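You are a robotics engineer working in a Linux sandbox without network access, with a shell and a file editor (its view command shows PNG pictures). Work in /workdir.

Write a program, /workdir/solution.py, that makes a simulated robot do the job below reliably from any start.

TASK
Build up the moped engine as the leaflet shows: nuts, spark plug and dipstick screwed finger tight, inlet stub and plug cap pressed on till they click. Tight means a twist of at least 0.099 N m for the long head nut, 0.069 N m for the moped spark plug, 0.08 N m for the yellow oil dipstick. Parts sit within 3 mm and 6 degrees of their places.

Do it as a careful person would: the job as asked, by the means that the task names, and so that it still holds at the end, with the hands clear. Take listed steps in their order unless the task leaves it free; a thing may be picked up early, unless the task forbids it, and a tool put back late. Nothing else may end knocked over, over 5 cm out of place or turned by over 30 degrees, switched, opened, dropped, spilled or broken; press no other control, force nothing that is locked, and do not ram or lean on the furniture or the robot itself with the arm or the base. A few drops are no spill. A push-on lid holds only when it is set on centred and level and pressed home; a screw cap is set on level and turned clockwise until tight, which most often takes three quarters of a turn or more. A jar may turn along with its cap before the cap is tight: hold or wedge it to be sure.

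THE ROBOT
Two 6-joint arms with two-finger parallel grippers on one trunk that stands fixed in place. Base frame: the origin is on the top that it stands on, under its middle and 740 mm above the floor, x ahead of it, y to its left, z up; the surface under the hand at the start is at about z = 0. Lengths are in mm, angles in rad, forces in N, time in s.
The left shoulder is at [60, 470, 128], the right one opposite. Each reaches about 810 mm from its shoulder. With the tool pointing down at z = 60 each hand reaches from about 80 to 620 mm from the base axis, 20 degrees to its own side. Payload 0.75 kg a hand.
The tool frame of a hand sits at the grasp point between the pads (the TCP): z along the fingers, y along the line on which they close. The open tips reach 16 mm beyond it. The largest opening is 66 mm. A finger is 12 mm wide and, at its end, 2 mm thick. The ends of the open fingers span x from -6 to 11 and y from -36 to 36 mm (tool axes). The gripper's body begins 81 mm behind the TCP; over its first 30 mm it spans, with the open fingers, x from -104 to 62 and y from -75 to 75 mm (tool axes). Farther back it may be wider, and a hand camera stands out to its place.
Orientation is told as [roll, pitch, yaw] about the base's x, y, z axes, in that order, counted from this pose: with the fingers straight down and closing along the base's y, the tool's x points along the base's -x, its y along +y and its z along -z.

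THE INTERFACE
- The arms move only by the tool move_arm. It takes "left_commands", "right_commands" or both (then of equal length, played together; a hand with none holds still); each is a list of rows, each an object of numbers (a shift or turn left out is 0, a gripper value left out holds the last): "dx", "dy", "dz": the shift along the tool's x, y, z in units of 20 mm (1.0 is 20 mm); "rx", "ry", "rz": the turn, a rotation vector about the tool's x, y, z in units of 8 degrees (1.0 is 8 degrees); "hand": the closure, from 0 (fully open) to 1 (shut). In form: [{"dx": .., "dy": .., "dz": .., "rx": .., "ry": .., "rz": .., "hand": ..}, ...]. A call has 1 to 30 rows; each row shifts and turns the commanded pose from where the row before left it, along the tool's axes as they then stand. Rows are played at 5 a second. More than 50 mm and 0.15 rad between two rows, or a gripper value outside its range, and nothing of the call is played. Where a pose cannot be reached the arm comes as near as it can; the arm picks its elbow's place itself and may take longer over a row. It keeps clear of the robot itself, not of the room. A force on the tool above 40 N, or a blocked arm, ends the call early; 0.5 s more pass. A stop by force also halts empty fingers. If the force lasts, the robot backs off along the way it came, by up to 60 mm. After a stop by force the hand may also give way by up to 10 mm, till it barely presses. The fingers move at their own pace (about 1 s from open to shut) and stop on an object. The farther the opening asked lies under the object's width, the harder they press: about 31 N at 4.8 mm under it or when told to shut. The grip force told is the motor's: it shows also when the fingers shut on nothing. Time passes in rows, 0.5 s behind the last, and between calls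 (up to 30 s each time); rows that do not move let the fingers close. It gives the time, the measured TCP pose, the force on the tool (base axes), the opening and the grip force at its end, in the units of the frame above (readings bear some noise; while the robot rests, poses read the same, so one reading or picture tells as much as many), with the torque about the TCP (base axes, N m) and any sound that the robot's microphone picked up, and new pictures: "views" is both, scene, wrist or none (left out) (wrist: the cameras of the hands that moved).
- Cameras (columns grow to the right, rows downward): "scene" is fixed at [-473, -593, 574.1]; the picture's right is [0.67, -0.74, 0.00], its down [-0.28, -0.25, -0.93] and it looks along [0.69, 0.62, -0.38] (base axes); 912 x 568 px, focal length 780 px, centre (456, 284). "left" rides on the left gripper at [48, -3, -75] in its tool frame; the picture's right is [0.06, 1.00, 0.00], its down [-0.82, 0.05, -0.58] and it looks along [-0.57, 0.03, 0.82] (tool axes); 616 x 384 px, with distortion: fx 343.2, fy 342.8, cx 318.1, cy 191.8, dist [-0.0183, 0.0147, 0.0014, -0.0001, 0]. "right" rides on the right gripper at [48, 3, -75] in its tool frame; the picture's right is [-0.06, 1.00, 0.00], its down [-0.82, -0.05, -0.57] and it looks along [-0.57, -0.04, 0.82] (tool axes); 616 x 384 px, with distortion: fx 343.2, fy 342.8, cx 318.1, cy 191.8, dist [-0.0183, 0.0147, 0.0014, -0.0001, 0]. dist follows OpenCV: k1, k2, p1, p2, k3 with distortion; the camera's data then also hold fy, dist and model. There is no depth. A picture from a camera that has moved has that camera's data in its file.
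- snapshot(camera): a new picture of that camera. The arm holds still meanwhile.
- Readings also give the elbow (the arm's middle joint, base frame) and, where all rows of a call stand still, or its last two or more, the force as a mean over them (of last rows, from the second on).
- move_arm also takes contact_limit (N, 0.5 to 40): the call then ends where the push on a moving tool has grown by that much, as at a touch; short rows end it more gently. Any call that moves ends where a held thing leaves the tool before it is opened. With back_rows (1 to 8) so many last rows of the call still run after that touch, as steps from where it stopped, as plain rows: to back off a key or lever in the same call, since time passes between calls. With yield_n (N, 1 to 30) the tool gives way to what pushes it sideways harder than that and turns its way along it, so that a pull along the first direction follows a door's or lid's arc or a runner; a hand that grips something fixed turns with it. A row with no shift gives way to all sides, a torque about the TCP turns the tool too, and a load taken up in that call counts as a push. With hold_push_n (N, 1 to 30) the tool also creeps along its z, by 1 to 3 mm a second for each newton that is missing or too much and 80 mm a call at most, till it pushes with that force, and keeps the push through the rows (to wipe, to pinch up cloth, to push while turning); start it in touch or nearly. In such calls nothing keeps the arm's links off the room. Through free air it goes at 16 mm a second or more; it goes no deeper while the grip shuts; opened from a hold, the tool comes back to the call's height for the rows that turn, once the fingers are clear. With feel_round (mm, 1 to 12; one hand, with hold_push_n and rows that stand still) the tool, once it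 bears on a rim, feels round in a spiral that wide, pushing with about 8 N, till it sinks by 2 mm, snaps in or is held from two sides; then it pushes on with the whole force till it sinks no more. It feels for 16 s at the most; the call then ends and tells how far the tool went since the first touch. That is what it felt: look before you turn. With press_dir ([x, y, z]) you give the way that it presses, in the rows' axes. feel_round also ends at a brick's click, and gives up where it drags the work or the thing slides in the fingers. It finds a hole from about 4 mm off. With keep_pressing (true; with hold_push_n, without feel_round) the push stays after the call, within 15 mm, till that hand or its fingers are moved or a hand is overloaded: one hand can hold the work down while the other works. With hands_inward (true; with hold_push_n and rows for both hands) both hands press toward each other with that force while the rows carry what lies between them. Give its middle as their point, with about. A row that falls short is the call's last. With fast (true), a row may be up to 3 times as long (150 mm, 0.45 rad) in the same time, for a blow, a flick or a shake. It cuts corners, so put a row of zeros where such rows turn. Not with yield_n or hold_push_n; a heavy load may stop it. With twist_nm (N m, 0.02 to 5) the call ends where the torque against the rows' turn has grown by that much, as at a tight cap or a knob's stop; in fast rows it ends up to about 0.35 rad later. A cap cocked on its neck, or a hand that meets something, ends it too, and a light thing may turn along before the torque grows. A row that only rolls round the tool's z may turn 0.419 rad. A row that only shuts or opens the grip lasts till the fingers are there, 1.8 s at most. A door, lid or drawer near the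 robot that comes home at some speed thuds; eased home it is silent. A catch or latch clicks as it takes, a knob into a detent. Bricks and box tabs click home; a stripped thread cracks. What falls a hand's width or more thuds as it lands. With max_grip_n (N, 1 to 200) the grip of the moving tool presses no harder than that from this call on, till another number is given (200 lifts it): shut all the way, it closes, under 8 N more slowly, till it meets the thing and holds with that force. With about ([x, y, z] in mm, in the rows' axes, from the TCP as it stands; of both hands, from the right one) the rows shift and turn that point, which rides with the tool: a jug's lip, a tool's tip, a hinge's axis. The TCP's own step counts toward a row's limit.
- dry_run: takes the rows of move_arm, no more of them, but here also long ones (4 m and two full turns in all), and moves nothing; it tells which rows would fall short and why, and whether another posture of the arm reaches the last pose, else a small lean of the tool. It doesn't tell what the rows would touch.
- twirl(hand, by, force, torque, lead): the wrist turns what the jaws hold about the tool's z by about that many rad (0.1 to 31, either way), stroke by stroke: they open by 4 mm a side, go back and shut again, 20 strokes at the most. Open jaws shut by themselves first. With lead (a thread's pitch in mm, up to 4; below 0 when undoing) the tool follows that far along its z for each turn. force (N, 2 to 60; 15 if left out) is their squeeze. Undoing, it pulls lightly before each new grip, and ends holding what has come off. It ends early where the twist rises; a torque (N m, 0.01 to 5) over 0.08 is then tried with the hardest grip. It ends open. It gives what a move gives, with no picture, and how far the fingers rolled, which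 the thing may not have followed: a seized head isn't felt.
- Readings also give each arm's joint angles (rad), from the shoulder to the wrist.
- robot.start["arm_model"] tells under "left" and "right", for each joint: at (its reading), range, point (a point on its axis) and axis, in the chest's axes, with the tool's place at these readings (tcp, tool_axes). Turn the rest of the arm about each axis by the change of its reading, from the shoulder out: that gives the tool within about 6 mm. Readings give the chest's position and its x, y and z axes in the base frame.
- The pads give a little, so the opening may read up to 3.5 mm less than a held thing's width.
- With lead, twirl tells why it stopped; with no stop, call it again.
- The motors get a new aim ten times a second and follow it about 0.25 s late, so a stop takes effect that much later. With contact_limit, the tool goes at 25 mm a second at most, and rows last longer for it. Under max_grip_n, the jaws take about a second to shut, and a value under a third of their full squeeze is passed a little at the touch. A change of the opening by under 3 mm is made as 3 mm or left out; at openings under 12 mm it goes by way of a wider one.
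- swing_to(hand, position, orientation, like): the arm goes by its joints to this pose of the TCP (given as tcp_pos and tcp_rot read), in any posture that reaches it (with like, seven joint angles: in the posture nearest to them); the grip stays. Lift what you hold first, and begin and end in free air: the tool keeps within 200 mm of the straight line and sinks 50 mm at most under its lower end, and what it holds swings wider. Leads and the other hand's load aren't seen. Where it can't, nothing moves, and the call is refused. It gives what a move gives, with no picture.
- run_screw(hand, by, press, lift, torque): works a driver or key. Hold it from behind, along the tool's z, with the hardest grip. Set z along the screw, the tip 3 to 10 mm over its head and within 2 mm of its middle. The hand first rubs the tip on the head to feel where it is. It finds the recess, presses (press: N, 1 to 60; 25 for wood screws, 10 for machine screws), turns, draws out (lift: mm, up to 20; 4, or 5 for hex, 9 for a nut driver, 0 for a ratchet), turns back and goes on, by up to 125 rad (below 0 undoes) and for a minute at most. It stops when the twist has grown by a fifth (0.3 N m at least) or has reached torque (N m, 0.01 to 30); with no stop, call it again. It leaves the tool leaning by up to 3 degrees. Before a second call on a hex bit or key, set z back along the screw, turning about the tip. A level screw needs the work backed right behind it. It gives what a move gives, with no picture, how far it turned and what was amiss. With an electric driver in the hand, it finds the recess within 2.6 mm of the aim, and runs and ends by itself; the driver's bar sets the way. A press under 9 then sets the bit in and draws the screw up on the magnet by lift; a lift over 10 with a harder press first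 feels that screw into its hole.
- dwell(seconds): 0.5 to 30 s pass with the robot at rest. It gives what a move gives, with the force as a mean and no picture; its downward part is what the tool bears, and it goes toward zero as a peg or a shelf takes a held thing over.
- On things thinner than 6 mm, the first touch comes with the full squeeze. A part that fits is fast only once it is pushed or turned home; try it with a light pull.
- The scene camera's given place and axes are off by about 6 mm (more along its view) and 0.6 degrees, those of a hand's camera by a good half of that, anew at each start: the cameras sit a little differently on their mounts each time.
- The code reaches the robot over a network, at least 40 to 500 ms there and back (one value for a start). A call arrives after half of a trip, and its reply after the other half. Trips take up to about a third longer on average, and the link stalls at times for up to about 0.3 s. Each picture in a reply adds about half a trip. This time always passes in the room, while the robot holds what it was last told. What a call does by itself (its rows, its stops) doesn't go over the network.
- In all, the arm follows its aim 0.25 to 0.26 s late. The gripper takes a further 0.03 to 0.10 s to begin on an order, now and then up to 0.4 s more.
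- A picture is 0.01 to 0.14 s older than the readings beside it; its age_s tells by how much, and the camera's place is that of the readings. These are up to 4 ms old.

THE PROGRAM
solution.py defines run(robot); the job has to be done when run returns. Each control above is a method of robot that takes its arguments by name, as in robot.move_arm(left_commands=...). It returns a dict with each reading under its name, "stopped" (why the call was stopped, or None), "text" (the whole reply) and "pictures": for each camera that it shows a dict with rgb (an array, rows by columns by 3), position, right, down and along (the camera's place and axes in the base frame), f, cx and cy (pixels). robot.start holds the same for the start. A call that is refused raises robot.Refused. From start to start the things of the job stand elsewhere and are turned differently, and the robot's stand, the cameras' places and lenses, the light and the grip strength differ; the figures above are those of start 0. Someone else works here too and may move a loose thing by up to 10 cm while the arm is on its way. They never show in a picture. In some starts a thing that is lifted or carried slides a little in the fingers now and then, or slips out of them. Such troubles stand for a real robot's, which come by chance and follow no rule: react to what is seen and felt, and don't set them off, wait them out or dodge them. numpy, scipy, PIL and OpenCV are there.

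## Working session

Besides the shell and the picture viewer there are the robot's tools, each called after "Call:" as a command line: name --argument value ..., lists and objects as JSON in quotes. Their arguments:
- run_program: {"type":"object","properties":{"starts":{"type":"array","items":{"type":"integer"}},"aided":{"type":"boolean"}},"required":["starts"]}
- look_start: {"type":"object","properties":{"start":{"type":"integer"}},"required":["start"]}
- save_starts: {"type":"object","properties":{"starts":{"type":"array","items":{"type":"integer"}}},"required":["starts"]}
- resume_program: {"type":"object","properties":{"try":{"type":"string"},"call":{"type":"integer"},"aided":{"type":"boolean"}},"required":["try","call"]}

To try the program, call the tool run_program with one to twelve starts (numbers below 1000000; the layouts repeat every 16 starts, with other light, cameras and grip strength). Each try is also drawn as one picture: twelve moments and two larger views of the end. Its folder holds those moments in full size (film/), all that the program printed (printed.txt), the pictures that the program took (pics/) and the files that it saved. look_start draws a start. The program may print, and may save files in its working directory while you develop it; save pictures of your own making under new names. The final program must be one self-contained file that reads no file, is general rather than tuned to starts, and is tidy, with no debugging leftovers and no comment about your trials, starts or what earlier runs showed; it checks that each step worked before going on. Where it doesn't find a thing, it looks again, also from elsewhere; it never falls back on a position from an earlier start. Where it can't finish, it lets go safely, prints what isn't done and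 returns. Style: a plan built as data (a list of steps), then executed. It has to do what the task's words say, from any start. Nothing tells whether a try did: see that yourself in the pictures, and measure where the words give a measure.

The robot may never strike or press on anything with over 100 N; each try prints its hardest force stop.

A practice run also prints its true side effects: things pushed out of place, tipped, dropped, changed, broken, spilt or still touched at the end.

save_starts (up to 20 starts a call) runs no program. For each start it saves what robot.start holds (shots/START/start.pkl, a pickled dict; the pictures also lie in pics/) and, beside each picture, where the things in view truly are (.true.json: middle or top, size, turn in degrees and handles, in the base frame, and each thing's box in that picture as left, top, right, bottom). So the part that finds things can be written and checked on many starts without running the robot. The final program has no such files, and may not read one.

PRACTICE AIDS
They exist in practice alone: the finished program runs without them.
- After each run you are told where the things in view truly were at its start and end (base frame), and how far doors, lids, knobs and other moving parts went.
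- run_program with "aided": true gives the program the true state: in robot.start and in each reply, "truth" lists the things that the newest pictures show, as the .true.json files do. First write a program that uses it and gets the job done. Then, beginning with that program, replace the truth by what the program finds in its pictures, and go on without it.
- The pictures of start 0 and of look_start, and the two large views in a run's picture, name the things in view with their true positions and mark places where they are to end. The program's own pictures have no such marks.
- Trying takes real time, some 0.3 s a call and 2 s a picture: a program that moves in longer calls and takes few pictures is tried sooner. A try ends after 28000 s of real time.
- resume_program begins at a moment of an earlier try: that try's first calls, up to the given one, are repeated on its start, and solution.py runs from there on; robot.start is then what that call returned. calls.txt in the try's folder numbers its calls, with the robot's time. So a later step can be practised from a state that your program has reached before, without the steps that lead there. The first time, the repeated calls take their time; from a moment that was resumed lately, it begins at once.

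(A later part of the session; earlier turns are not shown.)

Call:
run_program --starts '[0,1,2,3,4,5,6,7]'

```text
start 0: the program ran to its end; ended at 147 s after 37 calls; force stops 0; side effects: w reed is still touched; picture: runs/029_start0/film.png
truly, at the start (base frame, mm): green base gasket middle [313.0, 459.0, 25.0], turned -90.0 degrees; cylinder barrel middle [176.0, 232.0, 35.0], turned 179.0 degrees; copper head gasket middle [423.0, 459.0, 25.0], turned -90.0 degrees; cylinder head middle [344.0, 324.0, 18.0], turned -95.0 degrees; thick head washer middle [210.0, -96.0, 22.0], turned -91.0 degrees; thick head washer middle [210.0, -136.0, 22.0], turned -91.0 degrees; thick head washer middle [209.0, -176.0, 22.0], turned -91.0 degrees; thick head washer middle [208.0, -216.0, 22.0], turned -91.0 degrees; reed valve block middle [401.0, 47.0, 23.0], turned -178.0 degrees; long head nut middle [306.0, -243.0, 19.0], turned 69.0 degrees; long head nut middle [353.0, -60.0, 7.0], turned 41.0 degrees; long head nut middle [251.0, -60.0, 12.0], turned 89.0 degrees; long head nut middle [98.0, -100.0, 7.0], turned 29.0 degrees; black inlet stub middle [269.0, -316.0, 21.0], turned 55.0 degrees; yellow oil dipstick middle [473.0, -250.0, 14.0], turned -34.0 degrees; moped spark plug middle [365.0, -186.0, 64.0], turned -91.0 degrees
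truly, at the end (base frame, mm): green base gasket middle [313.0, 459.0, 25.0], turned -90.0 degrees; cylinder barrel middle [176.0, 232.0, 35.0], turned 179.0 degrees; copper head gasket middle [423.0, 459.0, 25.0], turned -90.0 degrees; cylinder head middle [344.0, 324.0, 18.0], turned -95.0 degrees; thick head washer middle [210.0, -96.0, 22.0], turned -91.0 degrees; thick head washer middle [210.0, -136.0, 22.0], turned -91.0 degrees; thick head washer middle [209.0, -176.0, 22.0], turned -91.0 degrees; thick head washer middle [208.0, -216.0, 22.0], turned -91.0 degrees; reed valve block middle [399.0, 50.0, 51.0], turned -178.0 degrees; long head nut middle [306.0, -243.0, 19.0], turned 69.0 degrees; long head nut middle [353.0, -60.0, 7.0], turned 41.0 degrees; long head nut middle [251.0, -60.0, 12.0], turned 89.0 degrees; long head nut middle [98.0, -100.0, 7.0], turned 29.0 degrees; black inlet stub middle [269.0, -316.0, 21.0], turned 55.0 degrees; yellow oil dipstick middle [473.0, -250.0, 14.0], turned -34.0 degrees; moped spark plug middle [365.0, -186.0, 64.0], turned -91.0 degrees
[37] Attempt 1: the reed block cannot be brought to its seat.
[37] Attempt 2: the reed block cannot be brought to its seat.
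[37] Attempt 3: the reed block cannot be brought to its seat.
[37] Attempt 4: the reed block cannot be brought to its seat.
[37] Attempt 5: the reed block cannot be brought to its seat.
[37] Attempt 6: the reed block cannot be brought to its seat.
[37] Attempt 7: the reed block cannot be brought to its seat.
GAVE UP the reed block could not be mounted

start 1: the program ran to its end; ended at 391 s after 131 calls; force stops 1, the hardest at 51 N; side effects: w dipstick is still touched; picture: runs/029_start1/film.png
truly, at the start (base frame, mm): green base gasket middle [349.0, 432.0, 25.0], turned -84.0 degrees; cylinder barrel middle [150.0, 224.0, 35.0], turned 47.0 degrees; copper head gasket middle [458.0, 443.0, 25.0], turned -84.0 degrees; cylinder head middle [324.0, 265.0, 18.0], turned -65.0 degrees; thick head washer middle [225.0, -152.0, 22.0], turned -90.0 degrees; thick head washer middle [225.0, -192.0, 22.0], turned -90.0 degrees; thick head washer middle [225.0, -232.0, 22.0], turned -90.0 degrees; thick head washer middle [225.0, -272.0, 22.0], turned -90.0 degrees; reed valve block middle [134.0, -90.0, 23.0], turned 28.0 degrees; long head nut middle [146.0, 121.0, 7.0], turned 104.0 degrees; long head nut middle [125.0, 57.0, 7.0], turned 137.0 degrees; long head nut middle [315.0, -317.0, 19.0], turned 85.0 degrees; long head nut middle [154.0, -13.0, 7.0], turned -129.0 degrees; black inlet stub middle [172.0, -244.0, 16.0], turned -81.0 degrees; yellow oil dipstick middle [406.0, -79.0, 24.0], turned -9.0 degrees; moped spark plug middle [381.0, -240.0, 64.0], turned -90.0 degrees
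truly, at the end (base frame, mm): green base gasket middle [349.0, 432.0, 25.0], turned -84.0 degrees; cylinder barrel middle [150.0, 224.0, 35.0], turned 47.0 degrees; copper head gasket middle [458.0, 443.0, 25.0], turned -84.0 degrees; cylinder head middle [324.0, 265.0, 18.0], turned -65.0 degrees; thick head washer middle [225.0, -152.0, 22.0], turned -90.0 degrees; thick head washer middle [225.0, -192.0, 22.0], turned -90.0 degrees; thick head washer middle [225.0, -232.0, 22.0], turned -90.0 degrees; reed valve block middle [295.0, 21.0, 89.0], turned 90.0 degrees; long head nut middle [146.0, 121.0, 7.0], turned 104.0 degrees; long head nut middle [125.0, 57.0, 7.0], turned 137.0 degrees; long head nut middle [315.0, -317.0, 19.0], turned 85.0 degrees; long head nut middle [154.0, -13.0, 7.0], turned -129.0 degrees; black inlet stub middle [295.0, 21.0, 112.0], turned 161.0 degrees; yellow oil dipstick middle [295.0, -41.0, 105.0], turned 72.0 degrees; moped spark plug middle [381.0, -240.0, 64.0], turned -90.0 degrees; red plug cap middle [401.0, -115.0, 10.0], turned -107.0 degrees
block@53 stub@83 [109] Attempt 1: a pose is out of reach.
[126] Attempt 2: the right arm was stopped in row 8 (right hand): the force on the tool passed its limit at 51 N (the readings are from after the stop); the commanded pose is now the measured one.
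[127] Attempt 3: a pose is out of reach.
[128] Attempt 4: a pose is out of reach.
[129] Attempt 5: a pose is out of reach.
[130] Attempt 6: a pose is out of reach.
[131] Attempt 7: a pose is out of reach.
GAVE UP the dipstick could not be mounted

start 2: the program ran to its end; ended at 135 s after 37 calls; force stops 0; side effects: w reed is still touched; picture: runs/029_start2/film.png
truly, at the start (base frame, mm): green base gasket middle [275.0, 446.0, 25.0], turned -100.0 degrees; cylinder barrel middle [181.0, 291.0, 35.0], turned 173.0 degrees; copper head gasket middle [383.0, 427.0, 25.0], turned -100.0 degrees; cylinder head middle [330.0, 282.0, 18.0], turned -107.0 degrees; thick head washer middle [224.0, -176.0, 22.0], turned -89.0 degrees; thick head washer middle [224.0, -216.0, 22.0], turned -89.0 degrees; thick head washer middle [225.0, -256.0, 22.0], turned -89.0 degrees; thick head washer middle [226.0, -296.0, 22.0], turned -89.0 degrees; reed valve block middle [177.0, -167.0, 23.0], turned -6.0 degrees; long head nut middle [125.0, 147.0, 7.0], turned -165.0 degrees; long head nut middle [242.0, -330.0, 19.0], turned -9.0 degrees; long head nut middle [188.0, -350.0, 7.0], turned -155.0 degrees; long head nut middle [199.0, -102.0, 7.0], turned 118.0 degrees; black inlet stub middle [277.0, -157.0, 28.0], turned -177.0 degrees; yellow oil dipstick middle [341.0, -281.0, 26.0], turned 59.0 degrees; moped spark plug middle [381.0, -262.0, 64.0], turned -89.0 degrees
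truly, at the end (base frame, mm): green base gasket middle [275.0, 446.0, 25.0], turned -100.0 degrees; cylinder barrel middle [181.0, 291.0, 35.0], turned 173.0 degrees; copper head gasket middle [383.0, 427.0, 25.0], turned -100.0 degrees; cylinder head middle [330.0, 282.0, 18.0], turned -107.0 degrees; thick head washer middle [224.0, -176.0, 22.0], turned -89.0 degrees; thick head washer middle [224.0, -216.0, 22.0], turned -89.0 degrees; thick head washer middle [225.0, -256.0, 22.0], turned -89.0 degrees; thick head washer middle [226.0, -296.0, 22.0], turned -89.0 degrees; reed valve block middle [178.0, -167.0, 55.0], turned -6.0 degrees; long head nut middle [125.0, 147.0, 7.0], turned -165.0 degrees; long head nut middle [242.0, -330.0, 19.0], turned -9.0 degrees; long head nut middle [188.0, -350.0, 7.0], turned -155.0 degrees; long head nut middle [199.0, -102.0, 7.0], turned 118.0 degrees; black inlet stub middle [277.0, -157.0, 28.0], turned -177.0 degrees; yellow oil dipstick middle [341.0, -281.0, 26.0], turned 59.0 degrees; moped spark plug middle [381.0, -262.0, 64.0], turned -89.0 degrees
[37] Attempt 1: the reed block cannot be brought to its seat.
[37] Attempt 2: the reed block cannot be brought to its seat.
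[37] Attempt 3: the reed block cannot be brought to its seat.
[37] Attempt 4: the reed block cannot be brought to its seat.
[37] Attempt 5: the reed block cannot be brought to its seat.
[37] Attempt 6: the reed block cannot be brought to its seat.
[37] Attempt 7: the reed block cannot be brought to its seat.
GAVE UP the reed block could not be mounted

start 3: the program ran to its end; ended at 492 s after 206 calls; force stops 1, the hardest at 40 N; side effects: w base gasket is still touched; picture: runs/029_start3/film.png
truly, at the start (base frame, mm): green base gasket middle [368.0, 383.0, 25.0], turned -112.0 degrees; cylinder barrel middle [128.0, 231.0, 35.0], turned -1.0 degrees; copper head gasket middle [470.0, 342.0, 25.0], turned -112.0 degrees; cylinder head middle [141.0, 85.0, 18.0], turned -77.0 degrees; thick head washer middle [225.0, -152.0, 22.0], turned -90.0 degrees; thick head washer middle [225.0, -192.0, 22.0], turned -90.0 degrees; thick head washer middle [225.0, -232.0, 22.0], turned -90.0 degrees; thick head washer middle [225.0, -272.0, 22.0], turned -90.0 degrees; reed valve block middle [397.0, 33.0, 23.0], turned -173.0 degrees; long head nut middle [319.0, -340.0, 19.0], turned -138.0 degrees; long head nut middle [158.0, -368.0, 7.0], turned 88.0 degrees; long head nut middle [219.0, -103.0, 7.0], turned -87.0 degrees; long head nut middle [126.0, -171.0, 7.0], turned -72.0 degrees; black inlet stub middle [336.0, -94.0, 16.0], turned 102.0 degrees; yellow oil dipstick middle [166.0, -122.0, 14.0], turned 125.0 degrees; moped spark plug middle [381.0, -240.0, 64.0], turned -90.0 degrees
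truly, at the end (base frame, mm): green base gasket middle [368.0, 383.0, 57.0], turned -112.0 degrees; cylinder barrel middle [128.0, 231.0, 35.0], turned -1.0 degrees; copper head gasket middle [470.0, 342.0, 25.0], turned -112.0 degrees; cylinder head middle [141.0, 85.0, 18.0], turned -77.0 degrees; thick head washer middle [225.0, -152.0, 22.0], turned -90.0 degrees; thick head washer middle [225.0, -192.0, 22.0], turned -90.0 degrees; thick head washer middle [225.0, -232.0, 22.0], turned -90.0 degrees; thick head washer middle [225.0, -272.0, 22.0], turned -90.0 degrees; reed valve block middle [295.0, 21.0, 89.0], turned -90.0 degrees; long head nut middle [319.0, -340.0, 19.0], turned -138.0 degrees; long head nut middle [158.0, -368.0, 7.0], turned 88.0 degrees; long head nut middle [219.0, -103.0, 7.0], turned -87.0 degrees; long head nut middle [126.0, -171.0, 7.0], turned -72.0 degrees; black inlet stub middle [295.0, 21.0, 112.0], turned -57.0 degrees; yellow oil dipstick middle [295.0, -41.0, 100.0], turned 60.0 degrees; moped spark plug middle [381.0, -240.0, 64.0], turned -90.0 degrees
block@55 stub@87 [97] Attempt 1: the fingers missed the dipstick.
[127] Attempt 2: the right arm was stopped in row 2 (right hand): the force on the tool passed its limit at 40 N (the readings are from after the stop); the commanded pose is now the measured one.
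dipstick@196 [206] Attempt 1: the green base gasket cannot be brought to its seat.
[206] Attempt 2: the green base gasket cannot be brought to its seat.
[206] Attempt 3: the green base gasket cannot be brought to its seat.
[206] Attempt 4: the green base gasket cannot be brought to its seat.
[206] Attempt 5: the green base gasket cannot be brought to its seat.
[206] Attempt 6: the green base gasket cannot be brought to its seat.
[206] Attempt 7: the green base gasket cannot be brought to its seat.
GAVE UP the green base gasket could not be mounted

start 4: the program ran to its end; ended at 555 s after 191 calls; force stops 1, the hardest at 56 N; side effects: none; picture: runs/029_start4/film.png
truly, at the start (base frame, mm): green base gasket middle [347.0, 415.0, 25.0], turned -86.0 degrees; cylinder barrel middle [126.0, 203.0, 35.0], turned 67.0 degrees; copper head gasket middle [456.0, 423.0, 25.0], turned -86.0 degrees; cylinder head middle [315.0, 279.0, 18.0], turned 15.0 degrees; thick head washer middle [225.0, -192.0, 22.0], turned -90.0 degrees; thick head washer middle [225.0, -232.0, 22.0], turned -90.0 degrees; thick head washer middle [225.0, -272.0, 22.0], turned -90.0 degrees; reed valve block middle [336.0, -260.0, 35.0], turned -2.0 degrees; long head nut middle [407.0, 10.0, 7.0], turned -137.0 degrees; long head nut middle [78.0, -170.0, 7.0], turned 64.0 degrees; long head nut middle [488.0, -300.0, 7.0], turned -16.0 degrees; long head nut middle [491.0, -205.0, 7.0], turned -39.0 degrees; yellow oil dipstick middle [309.0, -100.0, 14.0], turned 36.0 degrees; moped spark plug middle [381.0, -240.0, 64.0], turned -90.0 degrees; red plug cap middle [508.0, -245.0, 10.0], turned 36.0 degrees; engine parts board middle [305.0, -240.0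, 21.0], turned -90.0 degrees
truly, at the end (base frame, mm): green base gasket middle [347.0, 415.0, 25.0], turned -86.0 degrees; cylinder barrel middle [126.0, 203.0, 35.0], turned 67.0 degrees; copper head gasket middle [456.0, 423.0, 25.0], turned -86.0 degrees; cylinder head middle [315.0, 279.0, 18.0], turned 15.0 degrees; thick head washer middle [225.0, -152.0, 22.0], turned -90.0 degrees; thick head washer middle [225.0, -192.0, 22.0], turned -90.0 degrees; thick head washer middle [225.0, -232.0, 22.0], turned -90.0 degrees; thick head washer middle [225.0, -272.0, 22.0], turned -90.0 degrees; long head nut middle [407.0, 10.0, 7.0], turned -137.0 degrees; long head nut middle [78.0, -170.0, 7.0], turned 64.0 degrees; long head nut middle [488.0, -300.0, 7.0], turned -16.0 degrees; long head nut middle [491.0, -205.0, 7.0], turned -39.0 degrees; black inlet stub middle [295.0, 21.0, 112.0], turned -77.0 degrees; yellow oil dipstick middle [295.0, -41.0, 105.0], turned -1.0 degrees; moped spark plug middle [381.0, -240.0, 64.0], turned -90.0 degrees; red plug cap middle [508.0, -245.0, 10.0], turned 36.0 degrees
block@51 stub@80 [103] Attempt 1: the fingers missed the dipstick.
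[112] Attempt 2: the fingers missed the dipstick.
[124] Attempt 3: the dipstick is not where it was.
[149] Attempt 4: the right arm was stopped in row 8 (right hand): the force on the tool passed its limit at 56 N (the readings are from after the stop); the commanded pose is now the measured one.
[158] Attempt 5: the dipstick slipped out of the fingers.
[174] Attempt 6: the dipstick is not where it was.
[191] Attempt 7: the dipstick is not where it was.
GAVE UP the dipstick could not be mounted

start 5: the program ran to its end; ended at 967 s after 286 calls; force stops 0; side effects: none; picture: runs/029_start5/film.png
truly, at the start (base frame, mm): green base gasket middle [396.0, 409.0, 25.0], turned -56.0 degrees; cylinder barrel middle [146.0, 96.0, 35.0], turned 138.0 degrees; copper head gasket middle [487.0, 471.0, 25.0], turned -56.0 degrees; cylinder head middle [212.0, 332.0, 18.0], turned 9.0 degrees; thick head washer middle [229.0, -109.0, 22.0], turned -89.0 degrees; thick head washer middle [230.0, -149.0, 22.0], turned -89.0 degrees; thick head washer middle [230.0, -189.0, 22.0], turned -89.0 degrees; thick head washer middle [231.0, -229.0, 22.0], turned -89.0 degrees; reed valve block middle [330.0, -278.0, 35.0], turned 109.0 degrees; long head nut middle [399.0, 38.0, 7.0], turned 17.0 degrees; long head nut middle [348.0, -169.0, 19.0], turned -8.0 degrees; long head nut middle [371.0, -44.0, 7.0], turned -126.0 degrees; long head nut middle [217.0, -289.0, 19.0], turned 178.0 degrees; black inlet stub middle [210.0, -23.0, 20.0], turned -85.0 degrees; yellow oil dipstick middle [472.0, -270.0, 15.0], turned 138.0 degrees; moped spark plug middle [386.0, -194.0, 64.0], turned -89.0 degrees
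truly, at the end (base frame, mm): green base gasket middle [396.0, 409.0, 25.0], turned -56.0 degrees; cylinder barrel middle [146.0, 96.0, 35.0], turned 138.0 degrees; copper head gasket middle [487.0, 471.0, 25.0], turned -56.0 degrees; cylinder head middle [212.0, 332.0, 18.0], turned 9.0 degrees; thick head washer middle [229.0, -109.0, 22.0], turned -89.0 degrees; thick head washer middle [230.0, -149.0, 22.0], turned -89.0 degrees; thick head washer middle [230.0, -189.0, 22.0], turned -89.0 degrees; thick head washer middle [231.0, -229.0, 22.0], turned -89.0 degrees; reed valve block middle [295.0, 71.0, 89.0], turned 90.0 degrees; long head nut middle [348.0, -169.0, 19.0], turned -6.0 degrees; long head nut middle [371.0, -44.0, 7.0], turned -126.0 degrees; long head nut middle [217.0, -289.0, 19.0], turned 175.0 degrees; black inlet stub middle [297.0, 76.0, 120.0], turned -54.0 degrees; yellow oil dipstick middle [472.0, -270.0, 15.0], turned 138.0 degrees; moped spark plug middle [386.0, -194.0, 64.0], turned -89.0 degrees; red plug cap middle [172.0, -133.0, 10.0], turned -56.0 degrees
[60] Attempt 1: the reed block does not go in.
block@75 [101] Attempt 1: the inlet stub does not sit on its seat.
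[131] Attempt 2: the inlet stub is not to be found.
[162] Attempt 3: the inlet stub is not to be found.
[193] Attempt 4: the inlet stub is not to be found.
[224] Attempt 5: the inlet stub is not to be found.
[255] Attempt 6: the inlet stub is not to be found.
[286] Attempt 7: the inlet stub is not to be found.
GAVE UP the inlet stub could not be mounted

start 6: the program ran to its end; ended at 718 s after 237 calls; force stops 0; side effects: w dipstick is still touched; picture: runs/029_start6/film.png
truly, at the start (base frame, mm): green base gasket middle [262.0, 397.0, 25.0], turned -86.0 degrees; cylinder barrel middle [69.0, 216.0, 35.0], turned -73.0 degrees; copper head gasket middle [371.0, 404.0, 25.0], turned -86.0 degrees; cylinder head middle [321.0, 259.0, 18.0], turned -104.0 degrees; thick head washer middle [222.0, -161.0, 22.0], turned -90.0 degrees; thick head washer middle [222.0, -201.0, 22.0], turned -90.0 degrees; thick head washer middle [222.0, -241.0, 22.0], turned -90.0 degrees; thick head washer middle [222.0, -281.0, 22.0], turned -90.0 degrees; reed valve block middle [136.0, -132.0, 23.0], turned -122.0 degrees; long head nut middle [265.0, -110.0, 7.0], turned -141.0 degrees; long head nut middle [316.0, -93.0, 7.0], turned -50.0 degrees; long head nut middle [480.0, -177.0, 7.0], turned -157.0 degrees; long head nut middle [465.0, -229.0, 7.0], turned -92.0 degrees; black inlet stub middle [358.0, -94.0, 16.0], turned -101.0 degrees; yellow oil dipstick middle [334.0, -348.0, 26.0], turned -91.0 degrees; moped spark plug middle [378.0, -249.0, 64.0], turned -90.0 degrees
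truly, at the end (base frame, mm): green base gasket middle [262.0, 397.0, 25.0], turned -86.0 degrees; cylinder barrel middle [69.0, 216.0, 35.0], turned -73.0 degrees; copper head gasket middle [371.0, 404.0, 25.0], turned -86.0 degrees; cylinder head middle [321.0, 259.0, 18.0], turned -104.0 degrees; thick head washer middle [222.0, -161.0, 22.0], turned -90.0 degrees; thick head washer middle [222.0, -201.0, 22.0], turned -90.0 degrees; thick head washer middle [222.0, -241.0, 22.0], turned -90.0 degrees; thick head washer middle [222.0, -281.0, 22.0], turned -90.0 degrees; reed valve block middle [295.0, 21.0, 89.0], turned -90.0 degrees; long head nut middle [265.0, -110.0, 7.0], turned -141.0 degrees; long head nut middle [316.0, -93.0, 7.0], turned -50.0 degrees; black inlet stub middle [295.0, 21.0, 112.0], turned 123.0 degrees; yellow oil dipstick middle [296.0, -42.0, 126.0], turned 135.0 degrees; moped spark plug middle [378.0, -249.0, 64.0], turned -90.0 degrees; red plug cap middle [264.0, -323.0, 21.0], turned 171.0 degrees; engine leaflet middle [521.0, 69.0, 133.0], turned -91.0 degrees
block@53 [89] Attempt 1: the inlet stub is not fast.
stub@109 [148] Attempt 1: the fingers missed the dipstick.
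[158] Attempt 2: the fingers missed the dipstick.
[188] Attempt 3: the dipstick does not go in.
[201] Attempt 4: the dipstick does not go in.
[213] Attempt 5: the dipstick does not go in.
[225] Attempt 6: the dipstick does not go in.
[237] Attempt 7: the dipstick does not go in.
GAVE UP the dipstick could not be mounted

start 7: the program ran to its end; ended at 540 s after 185 calls; force stops 0; side effects: w base gasket is still touched; picture: runs/029_start7/film.png
truly, at the start (base frame, mm): green base gasket middle [208.0, 564.0, 25.0], turned -105.0 degrees; cylinder barrel middle [347.0, 392.0, 35.0], turned -7.0 degrees; copper head gasket middle [314.0, 536.0, 25.0], turned -105.0 degrees; cylinder head middle [169.0, 280.0, 18.0], turned 74.0 degrees; thick head washer middle [205.0, -61.0, 22.0], turned -89.0 degrees; thick head washer middle [206.0, -101.0, 22.0], turned -89.0 degrees; thick head washer middle [207.0, -141.0, 22.0], turned -89.0 degrees; thick head washer middle [207.0, -181.0, 22.0], turned -89.0 degrees; reed valve block middle [391.0, 144.0, 23.0], turned -51.0 degrees; long head nut middle [129.0, 61.0, 7.0], turned 43.0 degrees; long head nut middle [313.0, -171.0, 19.0], turned 20.0 degrees; long head nut middle [312.0, -132.0, 19.0], turned 114.0 degrees; long head nut middle [25.0, 122.0, 7.0], turned -130.0 degrees; black inlet stub middle [139.0, -247.0, 16.0], turned 110.0 degrees; yellow oil dipstick middle [421.0, -258.0, 14.0], turned 150.0 degrees; moped spark plug middle [363.0, -145.0, 64.0], turned -89.0 degrees
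truly, at the end (base frame, mm): green base gasket middle [208.0, 564.0, 57.0], turned -105.0 degrees; cylinder barrel middle [347.0, 392.0, 35.0], turned -7.0 degrees; copper head gasket middle [314.0, 536.0, 25.0], turned -105.0 degrees; cylinder head middle [169.0, 280.0, 18.0], turned 74.0 degrees; thick head washer middle [205.0, -61.0, 22.0], turned -89.0 degrees; thick head washer middle [206.0, -101.0, 22.0], turned -89.0 degrees; thick head washer middle [207.0, -141.0, 22.0], turned -89.0 degrees; thick head washer middle [207.0, -181.0, 22.0], turned -89.0 degrees; reed valve block middle [295.0, 121.0, 89.0], turned -90.0 degrees; long head nut middle [129.0, 61.0, 7.0], turned 43.0 degrees; long head nut middle [313.0, -171.0, 19.0], turned 20.0 degrees; long head nut middle [312.0, -132.0, 19.0], turned 114.0 degrees; long head nut middle [25.0, 122.0, 7.0], turned -130.0 degrees; black inlet stub middle [295.0, 121.0, 112.0], turned 147.0 degrees; yellow oil dipstick middle [295.0, 59.0, 100.0], turned -56.0 degrees; moped spark plug middle [363.0, -145.0, 64.0], turned -89.0 degrees
block@51 stub@91 dipstick@177 [185] Attempt 1: the green base gasket cannot be brought to its seat.
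[185] Attempt 2: the green base gasket cannot be brought to its seat.
[185] Attempt 3: the green base gasket cannot be brought to its seat.
[185] Attempt 4: the green base gasket cannot be brought to its seat.
[185] Attempt 5: the green base gasket cannot be brought to its seat.
[185] Attempt 6: the green base gasket cannot be brought to its seat.
[185] Attempt 7: the green base gasket cannot be brought to its seat.
GAVE UP the green base gasket could not be mounted
```

```bash
cd /workdir; cat dv.py; cat runs/029_start0/ck/list.txt; tail -n 22 runs/029_start0/log.txt | cut -c1-200;  tail -n 30 runs/029_start3/log.txt | cut -c1-200
```

```text
"""offline: lib + rec helpers in one namespace"""
exec(open('/workdir/lib.py').read()+open('/workdir/rec.py').read())
29 survey
37 brought reed block
37 brought reed block
37 brought reed block
37 brought reed block
37 brought reed block
37 brought reed block
37 brought reed block
33 141.2 move_arm left 9 {'views': 'wrist'} [403.7, 44.0, 81.8] [-4.6, 4.6, -0.9] [0.03, -0.04, 0.03] 38.1 0.1 
  # fit last_look moved [-0.8  0.5 -0. ] [-1.1 -0.3  0.3] q0.67 n1153
34 142.8 move_arm left 3 {'views': 'none'} [404.1, 43.8, 62.1] [0.1, 0.2, 1.7] [0.02, 0.07, -0.01] 38.1 0.1 
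35 144.2 move_arm left 3 {'views': 'none'} [403.8, 43.9, 50.2] [0.4, -0.3, 0.9] [0.0, 0.07, -0.04] 38.1 0.0 
36 145.6 move_arm left 2 {'views': 'none', 'max_grip_n': 200} [403.8, 44.4, 49.3] [-1.0, 1.0, 1.2] [-0.12, -0.07, -0.03] 25.3 30.8 
37 147.2 move_arm left 4 {'views': 'wrist'} [401.9, 46.7, 78.1] [0.0, -0.6, -1.6] [0.0, -0.03, -0.03] 25.3 31.8 
  # held moved [ 0.4  0.  -0.2] [-0.2  0.6 -0. ] off plan [0.1 0.  0.1] [-0.2  0.6 -0. ] q0.56
  # checkpoint 37 brought reed block
  # Attempt 1: the reed block cannot be brought to its seat.
  # checkpoint 37 brought reed block
  # Attempt 2: the reed block cannot be brought to its seat.
  # checkpoint 37 brought reed block
  # Attempt 3: the reed block cannot be brought to its seat.
  # checkpoint 37 brought reed block
  # Attempt 4: the reed block cannot be brought to its seat.
  # checkpoint 37 brought reed block
  # Attempt 5: the reed block cannot be brought to its seat.
  # checkpoint 37 brought reed block
  # Attempt 6: the reed block cannot be brought to its seat.
  # checkpoint 37 brought reed block
  # Attempt 7: the reed block cannot be brought to its seat.
  # carry_out TROUBLE the reed block could not be mounted
  # pick green base gasket [374. 378.  25.] (np.float64(-0.0), 'left', 'z', -3, 'd', 4, 'open', 66, 'tilt', 0) 0.0s
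197 474.0 move_arm right 13 {'views': 'none'} [271.4, -396.2, 294.6] [-1.3, 1.0, -1.8] [0.01, -0.05, -0.04] 33.8 0.0  stops so far: 1, the hardest at 40 N
198 476.3 move_arm left 8 {'views': 'wrist'} [376.8, 388.9, 120.6] [-2.9, -0.4, -1.3] [0.03, 0.0, -0.08] 24.5 0.1  stops so far: 1, the hardest at 40 N
199 480.9 move_arm left 19 {'views': 'wrist'} [353.3, 410.8, 115.6] [1.9, -1.3, -0.3] [0.01, 0.08, 0.02] 24.5 0.0  stops so far: 1, the hardest at 40 N
  # sight green base gasket 2 73.11842123340114 True [374. 378.  25.] -> [374.2 378.7  24.8] axis [0. 0. 1.]
  # pick green base gasket [374. 379.  25.] (np.float64(-0.0), 'left', 'z', -3, 'd', 4, 'open', 66, 'tilt', 0) 0.0s
200 482.7 move_arm left 2 {'views': 'none', 'max_grip_n': 200} [352.9, 410.8, 115.4] [0.9, -0.6, 0.1] [-0.04, -0.05, 0.03] 65.5 0.1  stops so far: 1, the hardest at 40 N
201 485.1 move_arm left 9 {'views': 'wrist'} [369.4, 384.0, 66.6] [-2.2, 2.3, 0.7] [-0.05, 0.09, -0.03] 65.5 0.0  stops so far: 1, the hardest at 40 N
  # fit last_look moved [0.2 0.4 0.8] [-0.1 -0.1 -0.1] q0.64 n1856
202 486.4 move_arm left 3 {'views': 'none'} [371.9, 383.9, 49.6] [0.3, -0.1, 0.1] [-0.03, 0.06, -0.01] 65.5 0.2  stops so far: 1, the hardest at 40 N
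203 487.4 move_arm left 2 {'views': 'none'} [370.5, 384.2, 47.6] [0.4, -0.8, 1.7] [0.04, 0.04, 0.0] 65.5 0.1  stops so far: 1, the hardest at 40 N
204 488.7 move_arm left 3 {'views': 'none'} [371.6, 384.3, 35.2] [0.5, -0.1, 1.5] [0.0, 0.06, 0.03] 65.5 0.1  stops so far: 1, the hardest at 40 N
205 490.1 move_arm left 2 {'views': 'none', 'max_grip_n': 6} [371.7, 384.3, 34.8] [1.4, -1.1, 4.0] [0.0, 0.06, -0.04] 61.4 6.7  stops so far: 1, the hardest at 40 N
206 491.5 move_arm left 4 {'views': 'wrist'} [371.9, 384.3, 66.9] [0.6, 0.9, -2.8] [-0.03, 0.02, -0.03] 61.4 6.9  stops so far: 1, the hardest at 40 N
  # held moved [-0.   0.1 -0.5] [ 0.  -0.2 -0.1] off plan [ 0.9  0.1 -1.5] [ 0.  -0.1 -0.1] q0.57
  # checkpoint 206 brought green base gasket
  # Attempt 1: the green base gasket cannot be brought to its seat.
  # checkpoint 206 brought green base gasket
  # Attempt 2: the green base gasket cannot be brought to its seat.
  # checkpoint 206 brought green base gasket
  # Attempt 3: the green base gasket cannot be brought to its seat.
  # checkpoint 206 brought green base gasket
  # Attempt 4: the green base gasket cannot be brought to its seat.
  # checkpoint 206 brought green base gasket
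  # Attempt 5: the green base gasket cannot be brought to its seat.
  # checkpoint 206 brought green base gasket
  # Attempt 6: the green base gasket cannot be brought to its seat.
  # checkpoint 206 brought green base gasket
  # Attempt 7: the green base gasket cannot be brought to its seat.
  # carry_out TROUBLE the green base gasket could not be mounted
```

```bash
cd /workdir; cat src/10_geom.py src/20_view.py src/15_shape.py
```

```text
from copy import copy
from functools import cached_property, lru_cache
from itertools import product

import cv2
import numpy as np
from scipy.sparse import coo_matrix
from scipy.sparse.csgraph import connected_components
from scipy.spatial import ConvexHull
from scipy.spatial.transform import Rotation

cv2.setNumThreads(1)

# ---------------------------------------------------------------- geometry
# Poses are 4 x 4 matrices; lengths are in mm and angles in rad.

DEG = np.pi / 180
X, Y, Z = np.eye(3)
norm = np.linalg.norm
inv = np.linalg.inv


def unit(v):
    return np.asarray(v, float) / (norm(v, axis=-1, keepdims=True) + 1e-12)


def exp(w):
    return cv2.Rodrigues(np.asarray(w, float))[0]


def log(R):
    return Rotation.from_matrix(R).as_rotvec()


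def pose(p=(0, 0, 0), R=None):
    T = np.eye(4)
    T[:3, 3] = p
    if R is not None:
        T[:3, :3] = R
    return T


def shift(x=0.0, y=0.0, z=0.0):
    return pose((x, y, z))


def turn(axis, angle):
    return pose(R=exp(unit(axis) * angle))


def apply(T, points):
    return np.asarray(points, float) @ T[:3, :3].T + T[:3, 3]


def gap(A, B):
    """Shift and rotation vector, in base axes, that take pose A to pose B."""
    return np.r_[B[:3, 3] - A[:3, 3], log(B[:3, :3] @ A[:3, :3].T)]


def nudge(T, d):
    """The inverse of gap: T shifted by d[:3] and turned about its origin by d[3:]."""
    return pose(T[:3, 3] + d[:3], exp(d[3:]) @ T[:3, :3])


def frame(p, z, x):
    """The pose at p with this z axis and its x axis as near to x as can be."""
    z = unit(z)
    x = unit(x - np.dot(x, z) * z)
    return pose(p, np.c_[x, np.cross(z, x), z])


def heading(angle):
    return np.array([np.cos(angle), np.sin(angle), 0.0])


def wrap(angle, period=2 * np.pi):
    return (angle + period / 2) % period - period / 2


def yaw_of(T):
    return np.arctan2(T[1, 0], T[0, 0])


def angle_between(a, b):
    return np.arccos(np.clip(np.dot(unit(a), unit(b)), -1, 1))


def skew(v):
    o = np.zeros(len(v))
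    return np.stack([o, -v[:, 2], v[:, 1], v[:, 2], o, -v[:, 0], -v[:, 1], v[:, 0], o], 1).reshape(-1, 3, 3)


DOWN = pose(R=np.diag([-1.0, 1.0, -1.0]))


def tool_at(p, yaw=0.0, pitch=0.0):
    """Fingers down; the camera looks toward the heading yaw, and more steeply down with pitch."""
    return pose(p) @ turn(Z, yaw) @ turn(Y, pitch) @ DOWN


# -------------------------------------------------------------- kinematics
# Six joints: waist, shoulder, elbow, forearm roll, wrist pitch, wrist roll.

SIDE = {"left": 1, "right": -1}
SHOULDER = {hand: np.array([60.0, 470.0 * s, 128.0]) for hand, s in SIDE.items()}
UPPER_ARM, FOREARM, HAND = np.array([59.55, 0.0, 300.0]), 300.0, 199.8
JOINT_LOW = np.array([-2.9, -1.6, 0.42, -2.6, 0.35, -2.95])
JOINT_HIGH = np.array([2.9, 1.18, 2.9, 2.6, 2.15, 2.95])
STIFFNESS = np.array([43.0, 265.0, 227.0, 10.4, 37.0, 10.4])


def chain(hand, q):
    """The tool's pose, and each joint's axis and a point on it."""
    R1 = exp(Z * q[0]) @ exp(Y * q[1])
    R2 = R1 @ exp(Y * q[2])
    R3 = R2 @ exp(Z * q[3])
    R4 = R3 @ exp(Y * q[4]) @ exp(Z * q[5])
    elbow = SHOULDER[hand] + R1 @ UPPER_ARM
    wrist = elbow + R2[:, 2] * FOREARM
    axes = np.array([Z, R1[:, 1], R2[:, 1], R2[:, 2], R3[:, 1], R4[:, 2]])
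    points = np.array([SHOULDER[hand], SHOULDER[hand], elbow, elbow, wrist, wrist])
    return pose(wrist + R4[:, 2] * HAND, R4), axes, points


def forward(hand, q):
    return chain(hand, q)[0]


def jacobian(hand, q):
    T, axes, points = chain(hand, q)
    return np.c_[np.cross(axes, T[:3, 3] - points), axes].T


def inverse(hand, T):
    """Joint angles for T with the elbow up and the wrist bent down, or None if it is too far."""
    w = T[:3, 3] - T[:3, 2] * HAND - SHOULDER[hand]
    a, b, d = norm(UPPER_ARM), FOREARM, norm(w)
    if not abs(a - b) + 1 < d < a + b:
        return None
    upper = np.arctan2(np.hypot(w[0], w[1]), w[2]) - np.arccos((a * a + d * d - b * b) / (2 * a * d))
    lean = np.arctan2(UPPER_ARM[0], UPPER_ARM[2])
    q0, q1 = np.arctan2(w[1], w[0]), upper - lean
    q2 = np.pi - np.arccos((a * a + b * b - d * d) / (2 * a * b)) + lean
    W = (exp(Z * q0) @ exp(Y * (q1 + q2))).T @ T[:3, :3]
    return np.array([q0, q1, q2, np.arctan2(W[1, 2], W[0, 2]), np.arccos(np.clip(W[2, 2], -1, 1)),
                     np.arctan2(W[2, 1], -W[2, 0])])


# ---------------------------------------------------------------- pictures

@lru_cache(maxsize=64)
def fingers(width):
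    """Both fingers' blades and knuckles in the tool frame."""
    blade = [(-2, 0, 16.3), (8.8, 0, 16.3), (-2, 1.5, 16.3), (8.8, 1.5, 16.3),
             (-19, 3.5, -40), (21, 3.5, -40), (-19, 23, -40), (21, 23, -40)]
    knuckle = [(x, y, z) for z, xs, ys in ((-39, (-19, 21), (3.5, 23)), (-48, (-25, 28), (4, 25.5)), (-58, (-27, 30), (4, 27)),
                                           (-76, (-19, 20), (5, 28))) for x in xs for y in ys]
    return [(np.array(part) + (0, width / 2, 0)) * (1, s, 1) for s in (1, -1) for part in (blade, knuckle)]


@lru_cache(maxsize=64)
def finger_shape(width):
    return Shape([], bulk=fingers(width))


@lru_cache(maxsize=8)
def slopes(view):
    """The picture's Lab gradient: three channels along the rows, three down the columns."""
    lab = cv2.cvtColor(view.rgb.astype(np.float32) / 255, cv2.COLOR_RGB2Lab)
    smooth = cv2.GaussianBlur(lab, (0, 0), 0.6) * np.float32([1, 1.5, 1.5])
    return [cv2.Scharr(smooth, cv2.CV_32F, *d, scale=1 / 32) for d in ((1, 0), (0, 1))]


def sample(image, uv):
    flat = np.asarray(uv, np.float32).reshape(-1, 1, 2)
    pieces = [cv2.remap(image, flat[i:i + 30000], None, cv2.INTER_LINEAR) for i in range(0, len(flat), 30000)]
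    return np.concatenate(pieces or [np.zeros(0)]).reshape(uv.shape[:-1] + image.shape[2:])


class View:
    """A picture of a hand's camera, freed of distortion, with the arm's state when it was taken."""

    def __init__(self, arm, picture):
        self.arm, self.q, self.width = arm, arm.q.copy(), round(arm.width * 2) / 2
        self.K = np.array([[picture["f"], 0, picture["cx"]], [0, picture["fy"], picture["cy"]], [0, 0, 1]])
        self.f = picture["f"]
        self.rgb = cv2.undistort(picture["rgb"], self.K, np.asarray(picture["dist"], float))
        self.size = np.array(self.rgb.shape[1::-1])
        self.place()

    def place(self):
        """Works out where the camera was, and which pixels the fingers leave free."""
        self.tool = self.arm.tool_for(self.q)
        self.T = self.tool @ self.arm.mount
        self.eye = self.T[:3, 3]
        self.load = [(self.arm.load.kind.shape, self.tool @ self.arm.held, 1.5)] if self.arm.load else []
        free = np.zeros(self.rgb.shape[:2], np.uint8)
        free[3:-3, 3:-3] = 1
        for part in fingers(self.width):
            outline = cv2.convexHull(self.project(apply(self.tool, part)).round().astype(np.int32))
            cv2.fillConvexPoly(free, outline, 0)
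        self.free = cv2.erode(free, np.ones((7, 7), np.uint8))

    def in_hand(self):
        """This view in the tool's frame, for looking at the load."""
        view = copy(self)
        view.tool, view.T, view.eye, view.load = np.eye(4), self.arm.mount, self.arm.mount[:3, 3], []
        return view

    def project(self, points):
        p = (np.asarray(points, float) - self.eye) @ self.T[:3, :3] @ self.K.T
        return p[..., :2] / np.maximum(p[..., 2:], 5.0)

    def depth(self, points):
        return (np.asarray(points, float) - self.eye) @ self.T[:3, 2]

    def rays(self, uv):
        uv = np.asarray(uv, float)
        return unit(np.concatenate([uv, np.ones_like(uv[..., :1])], -1) @ inv(self.K).T @ self.T[:3, :3].T)

    def on_level(self, uv, z):
        d = self.rays(uv)
        return self.eye + d * (z - self.eye[2]) / np.minimum(d[..., 2:], -1e-3)

    def shows(self, points, screens=()):
        """Which points are in the picture and hidden neither by the fingers or their load nor by screens (shape, pose)."""
        uv = self.project(points)
        shown = (uv > 4).all(1) & (uv < self.size - 5).all(1) & (self.depth(points) > 20)
        if not shown.any():
            return shown
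        middle = points[shown].mean(0)
        size, sight = norm(points[shown] - middle, axis=1).max(), unit(middle - self.eye)
        for shape, T, margin in [(finger_shape(self.width), self.tool, 0.8), *self.load, *((*s, -0.25) for s in screens)]:
            offset = apply(T, shape.middle) - self.eye
            if offset @ offset - (offset @ sight) ** 2 < (size + shape.radius) ** 2:
                back = inv(T)
                shown[shown] = ~shape.hides(apply(back, points[shown]), apply(back, self.eye), margin)
        return shown

    def contrast(self, uv, across):
        """How sharply the colour changes at these pixels in these directions."""
        gx, gy = slopes(self)
        return norm(sample(gx, uv) * across[..., :1] + sample(gy, uv) * across[..., 1:], axis=-1)


# ------------------------------------------------------- fitting to pictures

class Edges:
    """The edge points of a shape at pose T that one view should show."""

    def __init__(self, shape, T, view, screens=()):
        i = shape.outline(apply(inv(T), view.eye))
        i = i[view.shows(apply(T, shape.points[i]), screens)]
        self.view, self.local, self.along, self.length = view, shape.points[i], shape.along[i], shape.length[i]
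        self.move(T)

    def move(self, T):
        view = self.view
        self.points = apply(T, self.local)
        self.uv = view.project(self.points)
        run = (view.project(self.points + 0.1 * self.along @ T[:3, :3].T) - self.uv) * 10
        self.pixels = np.minimum(norm(run, axis=1) * self.length, 4.0)
        self.across = unit(run)[:, ::-1] * (1, -1)

    def profile(self, offsets):
        """Contrast at these distances across each point."""
        uv = self.uv[:, None] + self.across[:, None] * offsets[:, None]
        return self.view.contrast(uv, self.across[:, None])

    def search(self, reach):
        """How far across each point the likeliest true edge lies, and how much to trust that."""
        offsets = np.linspace(-1, 1, 21) * (2 * reach + 1)
        g = self.profile(offsets)
        peak = (g[:, 1:-1] >= g[:, :-2]) & (g[:, 1:-1] > g[:, 2:])
        merit = peak * g[:, 1:-1] ** 2 / (g[:, 1:-1] ** 2 + 2.5) * np.exp(-0.5 * (offsets[1:-1] / (reach + 0.5)) ** 2)
        k, rows = merit.argmax(1) + 1, np.arange(len(g))
        before, top, after = g[rows, k - 1], g[rows, k], g[rows, k + 1]
        fine = np.clip(0.5 * (after - before) / np.maximum(2 * top - before - after, 1e-6), -0.5, 0.5)
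        return offsets[k] + fine * (offsets[1] - offsets[0]), merit.any(1) * top ** 2 / (top ** 2 + 2.5)

    def jacobian(self, T):
        """Pixels across each point for each unit of nudge to T."""
        view, z = self.view, self.view.depth(self.points)[:, None]
        tilt = ((self.uv - view.K[:2, 2]) * self.across).sum(1, keepdims=True)
        g = np.c_[self.across * np.diag(view.K)[:2], -tilt] / z @ view.T[:3, :3].T
        return np.c_[g, np.cross(self.points - T[:3, 3], g)]


def fit(shape, T, views, spread, reach=4.0, screens=(), axes=np.eye(3), pivot=None):
    """The pose near T at which the shape's edges lie on those of the views.

    spread tells how far the pose may differ from T, along and about axes through the shape's point pivot.
    Also gives the share of the edges that was found, and their length in pixels.
    """
    pivot = pose(shape.middle if pivot is None else pivot)
    start, turn_both = T @ pivot, np.kron(np.eye(2), axes)
    prior = turn_both @ np.diag(np.asarray(spread, float) ** -2) @ turn_both.T
    while True:
        seen = [e for e in (Edges(shape, T, view, screens) for view in views) if len(e.uv)]
        for _ in range(3):
            H, b = prior.copy(), -prior @ gap(start, T @ pivot)
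            for e in seen:
                d, trust = e.search(reach)
                J = e.jacobian(T @ pivot)
                w = e.pixels * trust / (1 + (d / reach) ** 2) ** 2 / (8 * reach ** 2)
                H += J.T @ (J * w[:, None])
                b += J.T @ (d * w)
            T = nudge(T @ pivot, np.linalg.solve(H, b)) @ inv(pivot)
            for e in seen:
                e.move(T)
        if reach <= 0.8:
            break
        reach = max(0.8, reach / 1.7)
    found = total = 0.0
    for e in seen:
        d, trust = e.search(1.0)
        found += (e.pixels * trust * np.exp(-0.5 * (d / 0.9) ** 2)).sum()
        total += e.pixels.sum()
    return T, found / (total + 30), total


# ------------------------------------------------------------------ shapes

def circle(r, z, x=0.0, y=0.0, n=32):
    a = np.arange(n) * 2 * np.pi / n
    return np.c_[x + r * np.cos(a), y + r * np.sin(a), np.full(n, float(z))]


def rod(r, low, high, x=0.0, y=0.0, n=32):
    return np.r_[circle(r, low, x, y, n), circle(r, high, x, y, n)]


def oblong(half_x, half_y, z, x=0.0, y=0.0, corner=0.0):
    """The outline of a level rectangle with rounded corners."""
    arc = np.linspace(0, np.pi / 2, 6 if corner else 1)
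    return np.array([(x + sx * (half_x - corner) + corner * np.cos(a + k * np.pi / 2),
                      y + sy * (half_y - corner) + corner * np.sin(a + k * np.pi / 2), z)
                     for k, (sx, sy) in enumerate(((1, 1), (-1, 1), (-1, -1), (1, -1))) for a in arc])


def block(half_x, half_y, low, high, x=0.0, y=0.0, corner=0.0):
    return np.r_[oblong(half_x, half_y, low, x, y, corner), oblong(half_x, half_y, high, x, y, corner)]


def skin(solid, spacing):
    """Points all over the surface of a convex solid."""
    points = []
    for corners in solid[ConvexHull(solid).simplices]:
        a, b, c = np.roll(corners, -norm(np.roll(corners, 1, 0) - np.roll(corners, 2, 0), axis=1).argmin(), 0)
        s, t = (np.linspace(0, 1, int(1.3 * norm(side) / spacing) + 2) for side in (b - a, c - b))
        points.append((a + s[:, None, None] * (b - a + t[:, None] * (c - b))).reshape(-1, 3))
    points = np.concatenate([solid] + points)
    return points[np.unique((points // spacing).astype(int) @ (1, 4096, 4096 ** 2), return_index=True)[1]]


class Shape:
    """Convex solids, given by their corners, and closed lines on them (counter-clockwise from outside).

    bulk are solids that hide things and stand in the way, but whose edges are not looked for.
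    """

    def __init__(self, solids, lines=(), bulk=(), spacing=1.0):
        self.solids = [*solids, *bulk]
        self.corners = np.concatenate(self.solids)
        self.middle = (self.corners.min(0) + self.corners.max(0)) / 2
        self.radius = norm(self.corners - self.middle, axis=1).max()
        self.centres = np.array([(solid.min(0) + solid.max(0)) / 2 for solid in self.solids])
        self.radii = np.array([norm(solid - centre, axis=1).max() for solid, centre in zip(self.solids, self.centres)])
        self.faces, edges = [], [np.zeros((0, 4, 3))]
        for k, points in enumerate(self.solids):
            hull = ConvexHull(points)
            self.faces.append(np.unique(hull.equations.round(5), axis=0))
            for c in range(3 * (k < len(solids))):
                ends, other = points[np.delete(hull.simplices, c, 1)], hull.neighbors[:, c]
                n1, n2 = hull.equations[:, :3], hull.equations[other, :3]
                real = (other > np.arange(len(other))) & ((n1 * n2).sum(1) < 0.9999)
                edges.append(np.stack([ends[:, 0], ends[:, 1], n1, n2], 1)[real])
        for line in lines:
            ahead = np.roll(line, -1, 0)
            normal = np.broadcast_to(unit(np.cross(line, ahead).sum(0)), line.shape)
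            edges.append(np.stack([line, ahead, normal, normal], 1))
        a, b, n1, n2 = np.concatenate(edges).transpose(1, 0, 2)
        count = np.ceil(norm(b - a, axis=1) / spacing).astype(int)
        i = np.repeat(np.arange(len(a)), count)
        t = (np.arange(len(i)) - (np.cumsum(count) - count)[i] + 0.5) / count[i]
        self.points, self.along = a[i] + (b - a)[i] * t[:, None], unit(b - a)[i]
        self.length = (norm(b - a, axis=1) / count)[i]
        self.normals = np.stack([n1, n2], 1)[i]
        bend = (n1 * n2).sum(1)[i]
        self.sharp = (bend < 0.8) | (bend > 0.99999)

    def hides(self, points, eye, margin=-0.25):
        """Which points, in the shape's frame, lie behind or within its solids as seen from eye."""
        hidden = np.zeros(len(points), bool)
        way, offsets = eye - points, eye - self.centres
        squares, along = np.einsum("ni,ni->n", way, way)[:, None], way @ offsets.T
        t = np.clip(along / squares, 0, 1)
        passes = (offsets ** 2).sum(1) + t * (t * squares - 2 * along) < (self.radii + margin + 1) ** 2
        for k in np.flatnonzero(passes.any(0)):
            near, faces = np.flatnonzero(passes[:, k] & ~hidden), self.faces[k]
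            outside, rate = faces[:, :3] @ points[near].T + (faces[:, 3:] - margin), faces[:, :3] @ way[near].T
            cross = -outside / np.where(np.abs(rate) < 1e-9, 1e-9, rate)
            enter = np.where(rate <= -1e-9, cross, 0).max(0, initial=0)
            hidden[near] = enter < np.where(rate > -1e-9, cross, 1).min(0, initial=1)
        return hidden

    def outline(self, eye):
        """Indices of the edge points that show from eye."""
        facing = np.einsum("nij,nj->ni", self.normals, eye - self.points) > 0
        i = np.flatnonzero(facing.any(1) & (self.sharp | ~facing.all(1)))
        return i[~self.hides(self.points[i], eye)]

    def around(self, point, radius):
        """This shape with only the edges near a point."""
        shape, near = copy(self), norm(self.points - point, axis=1) < radius
        for name in ("points", "along", "length", "normals", "sharp"):
            setattr(shape, name, getattr(self, name)[near])
        return shape

    @cached_property
    def cloud(self):
        return np.concatenate([skin(solid, np.clip(np.ptp(solid, axis=0).max() / 60, 1.5, 5)) for solid in self.solids])
```

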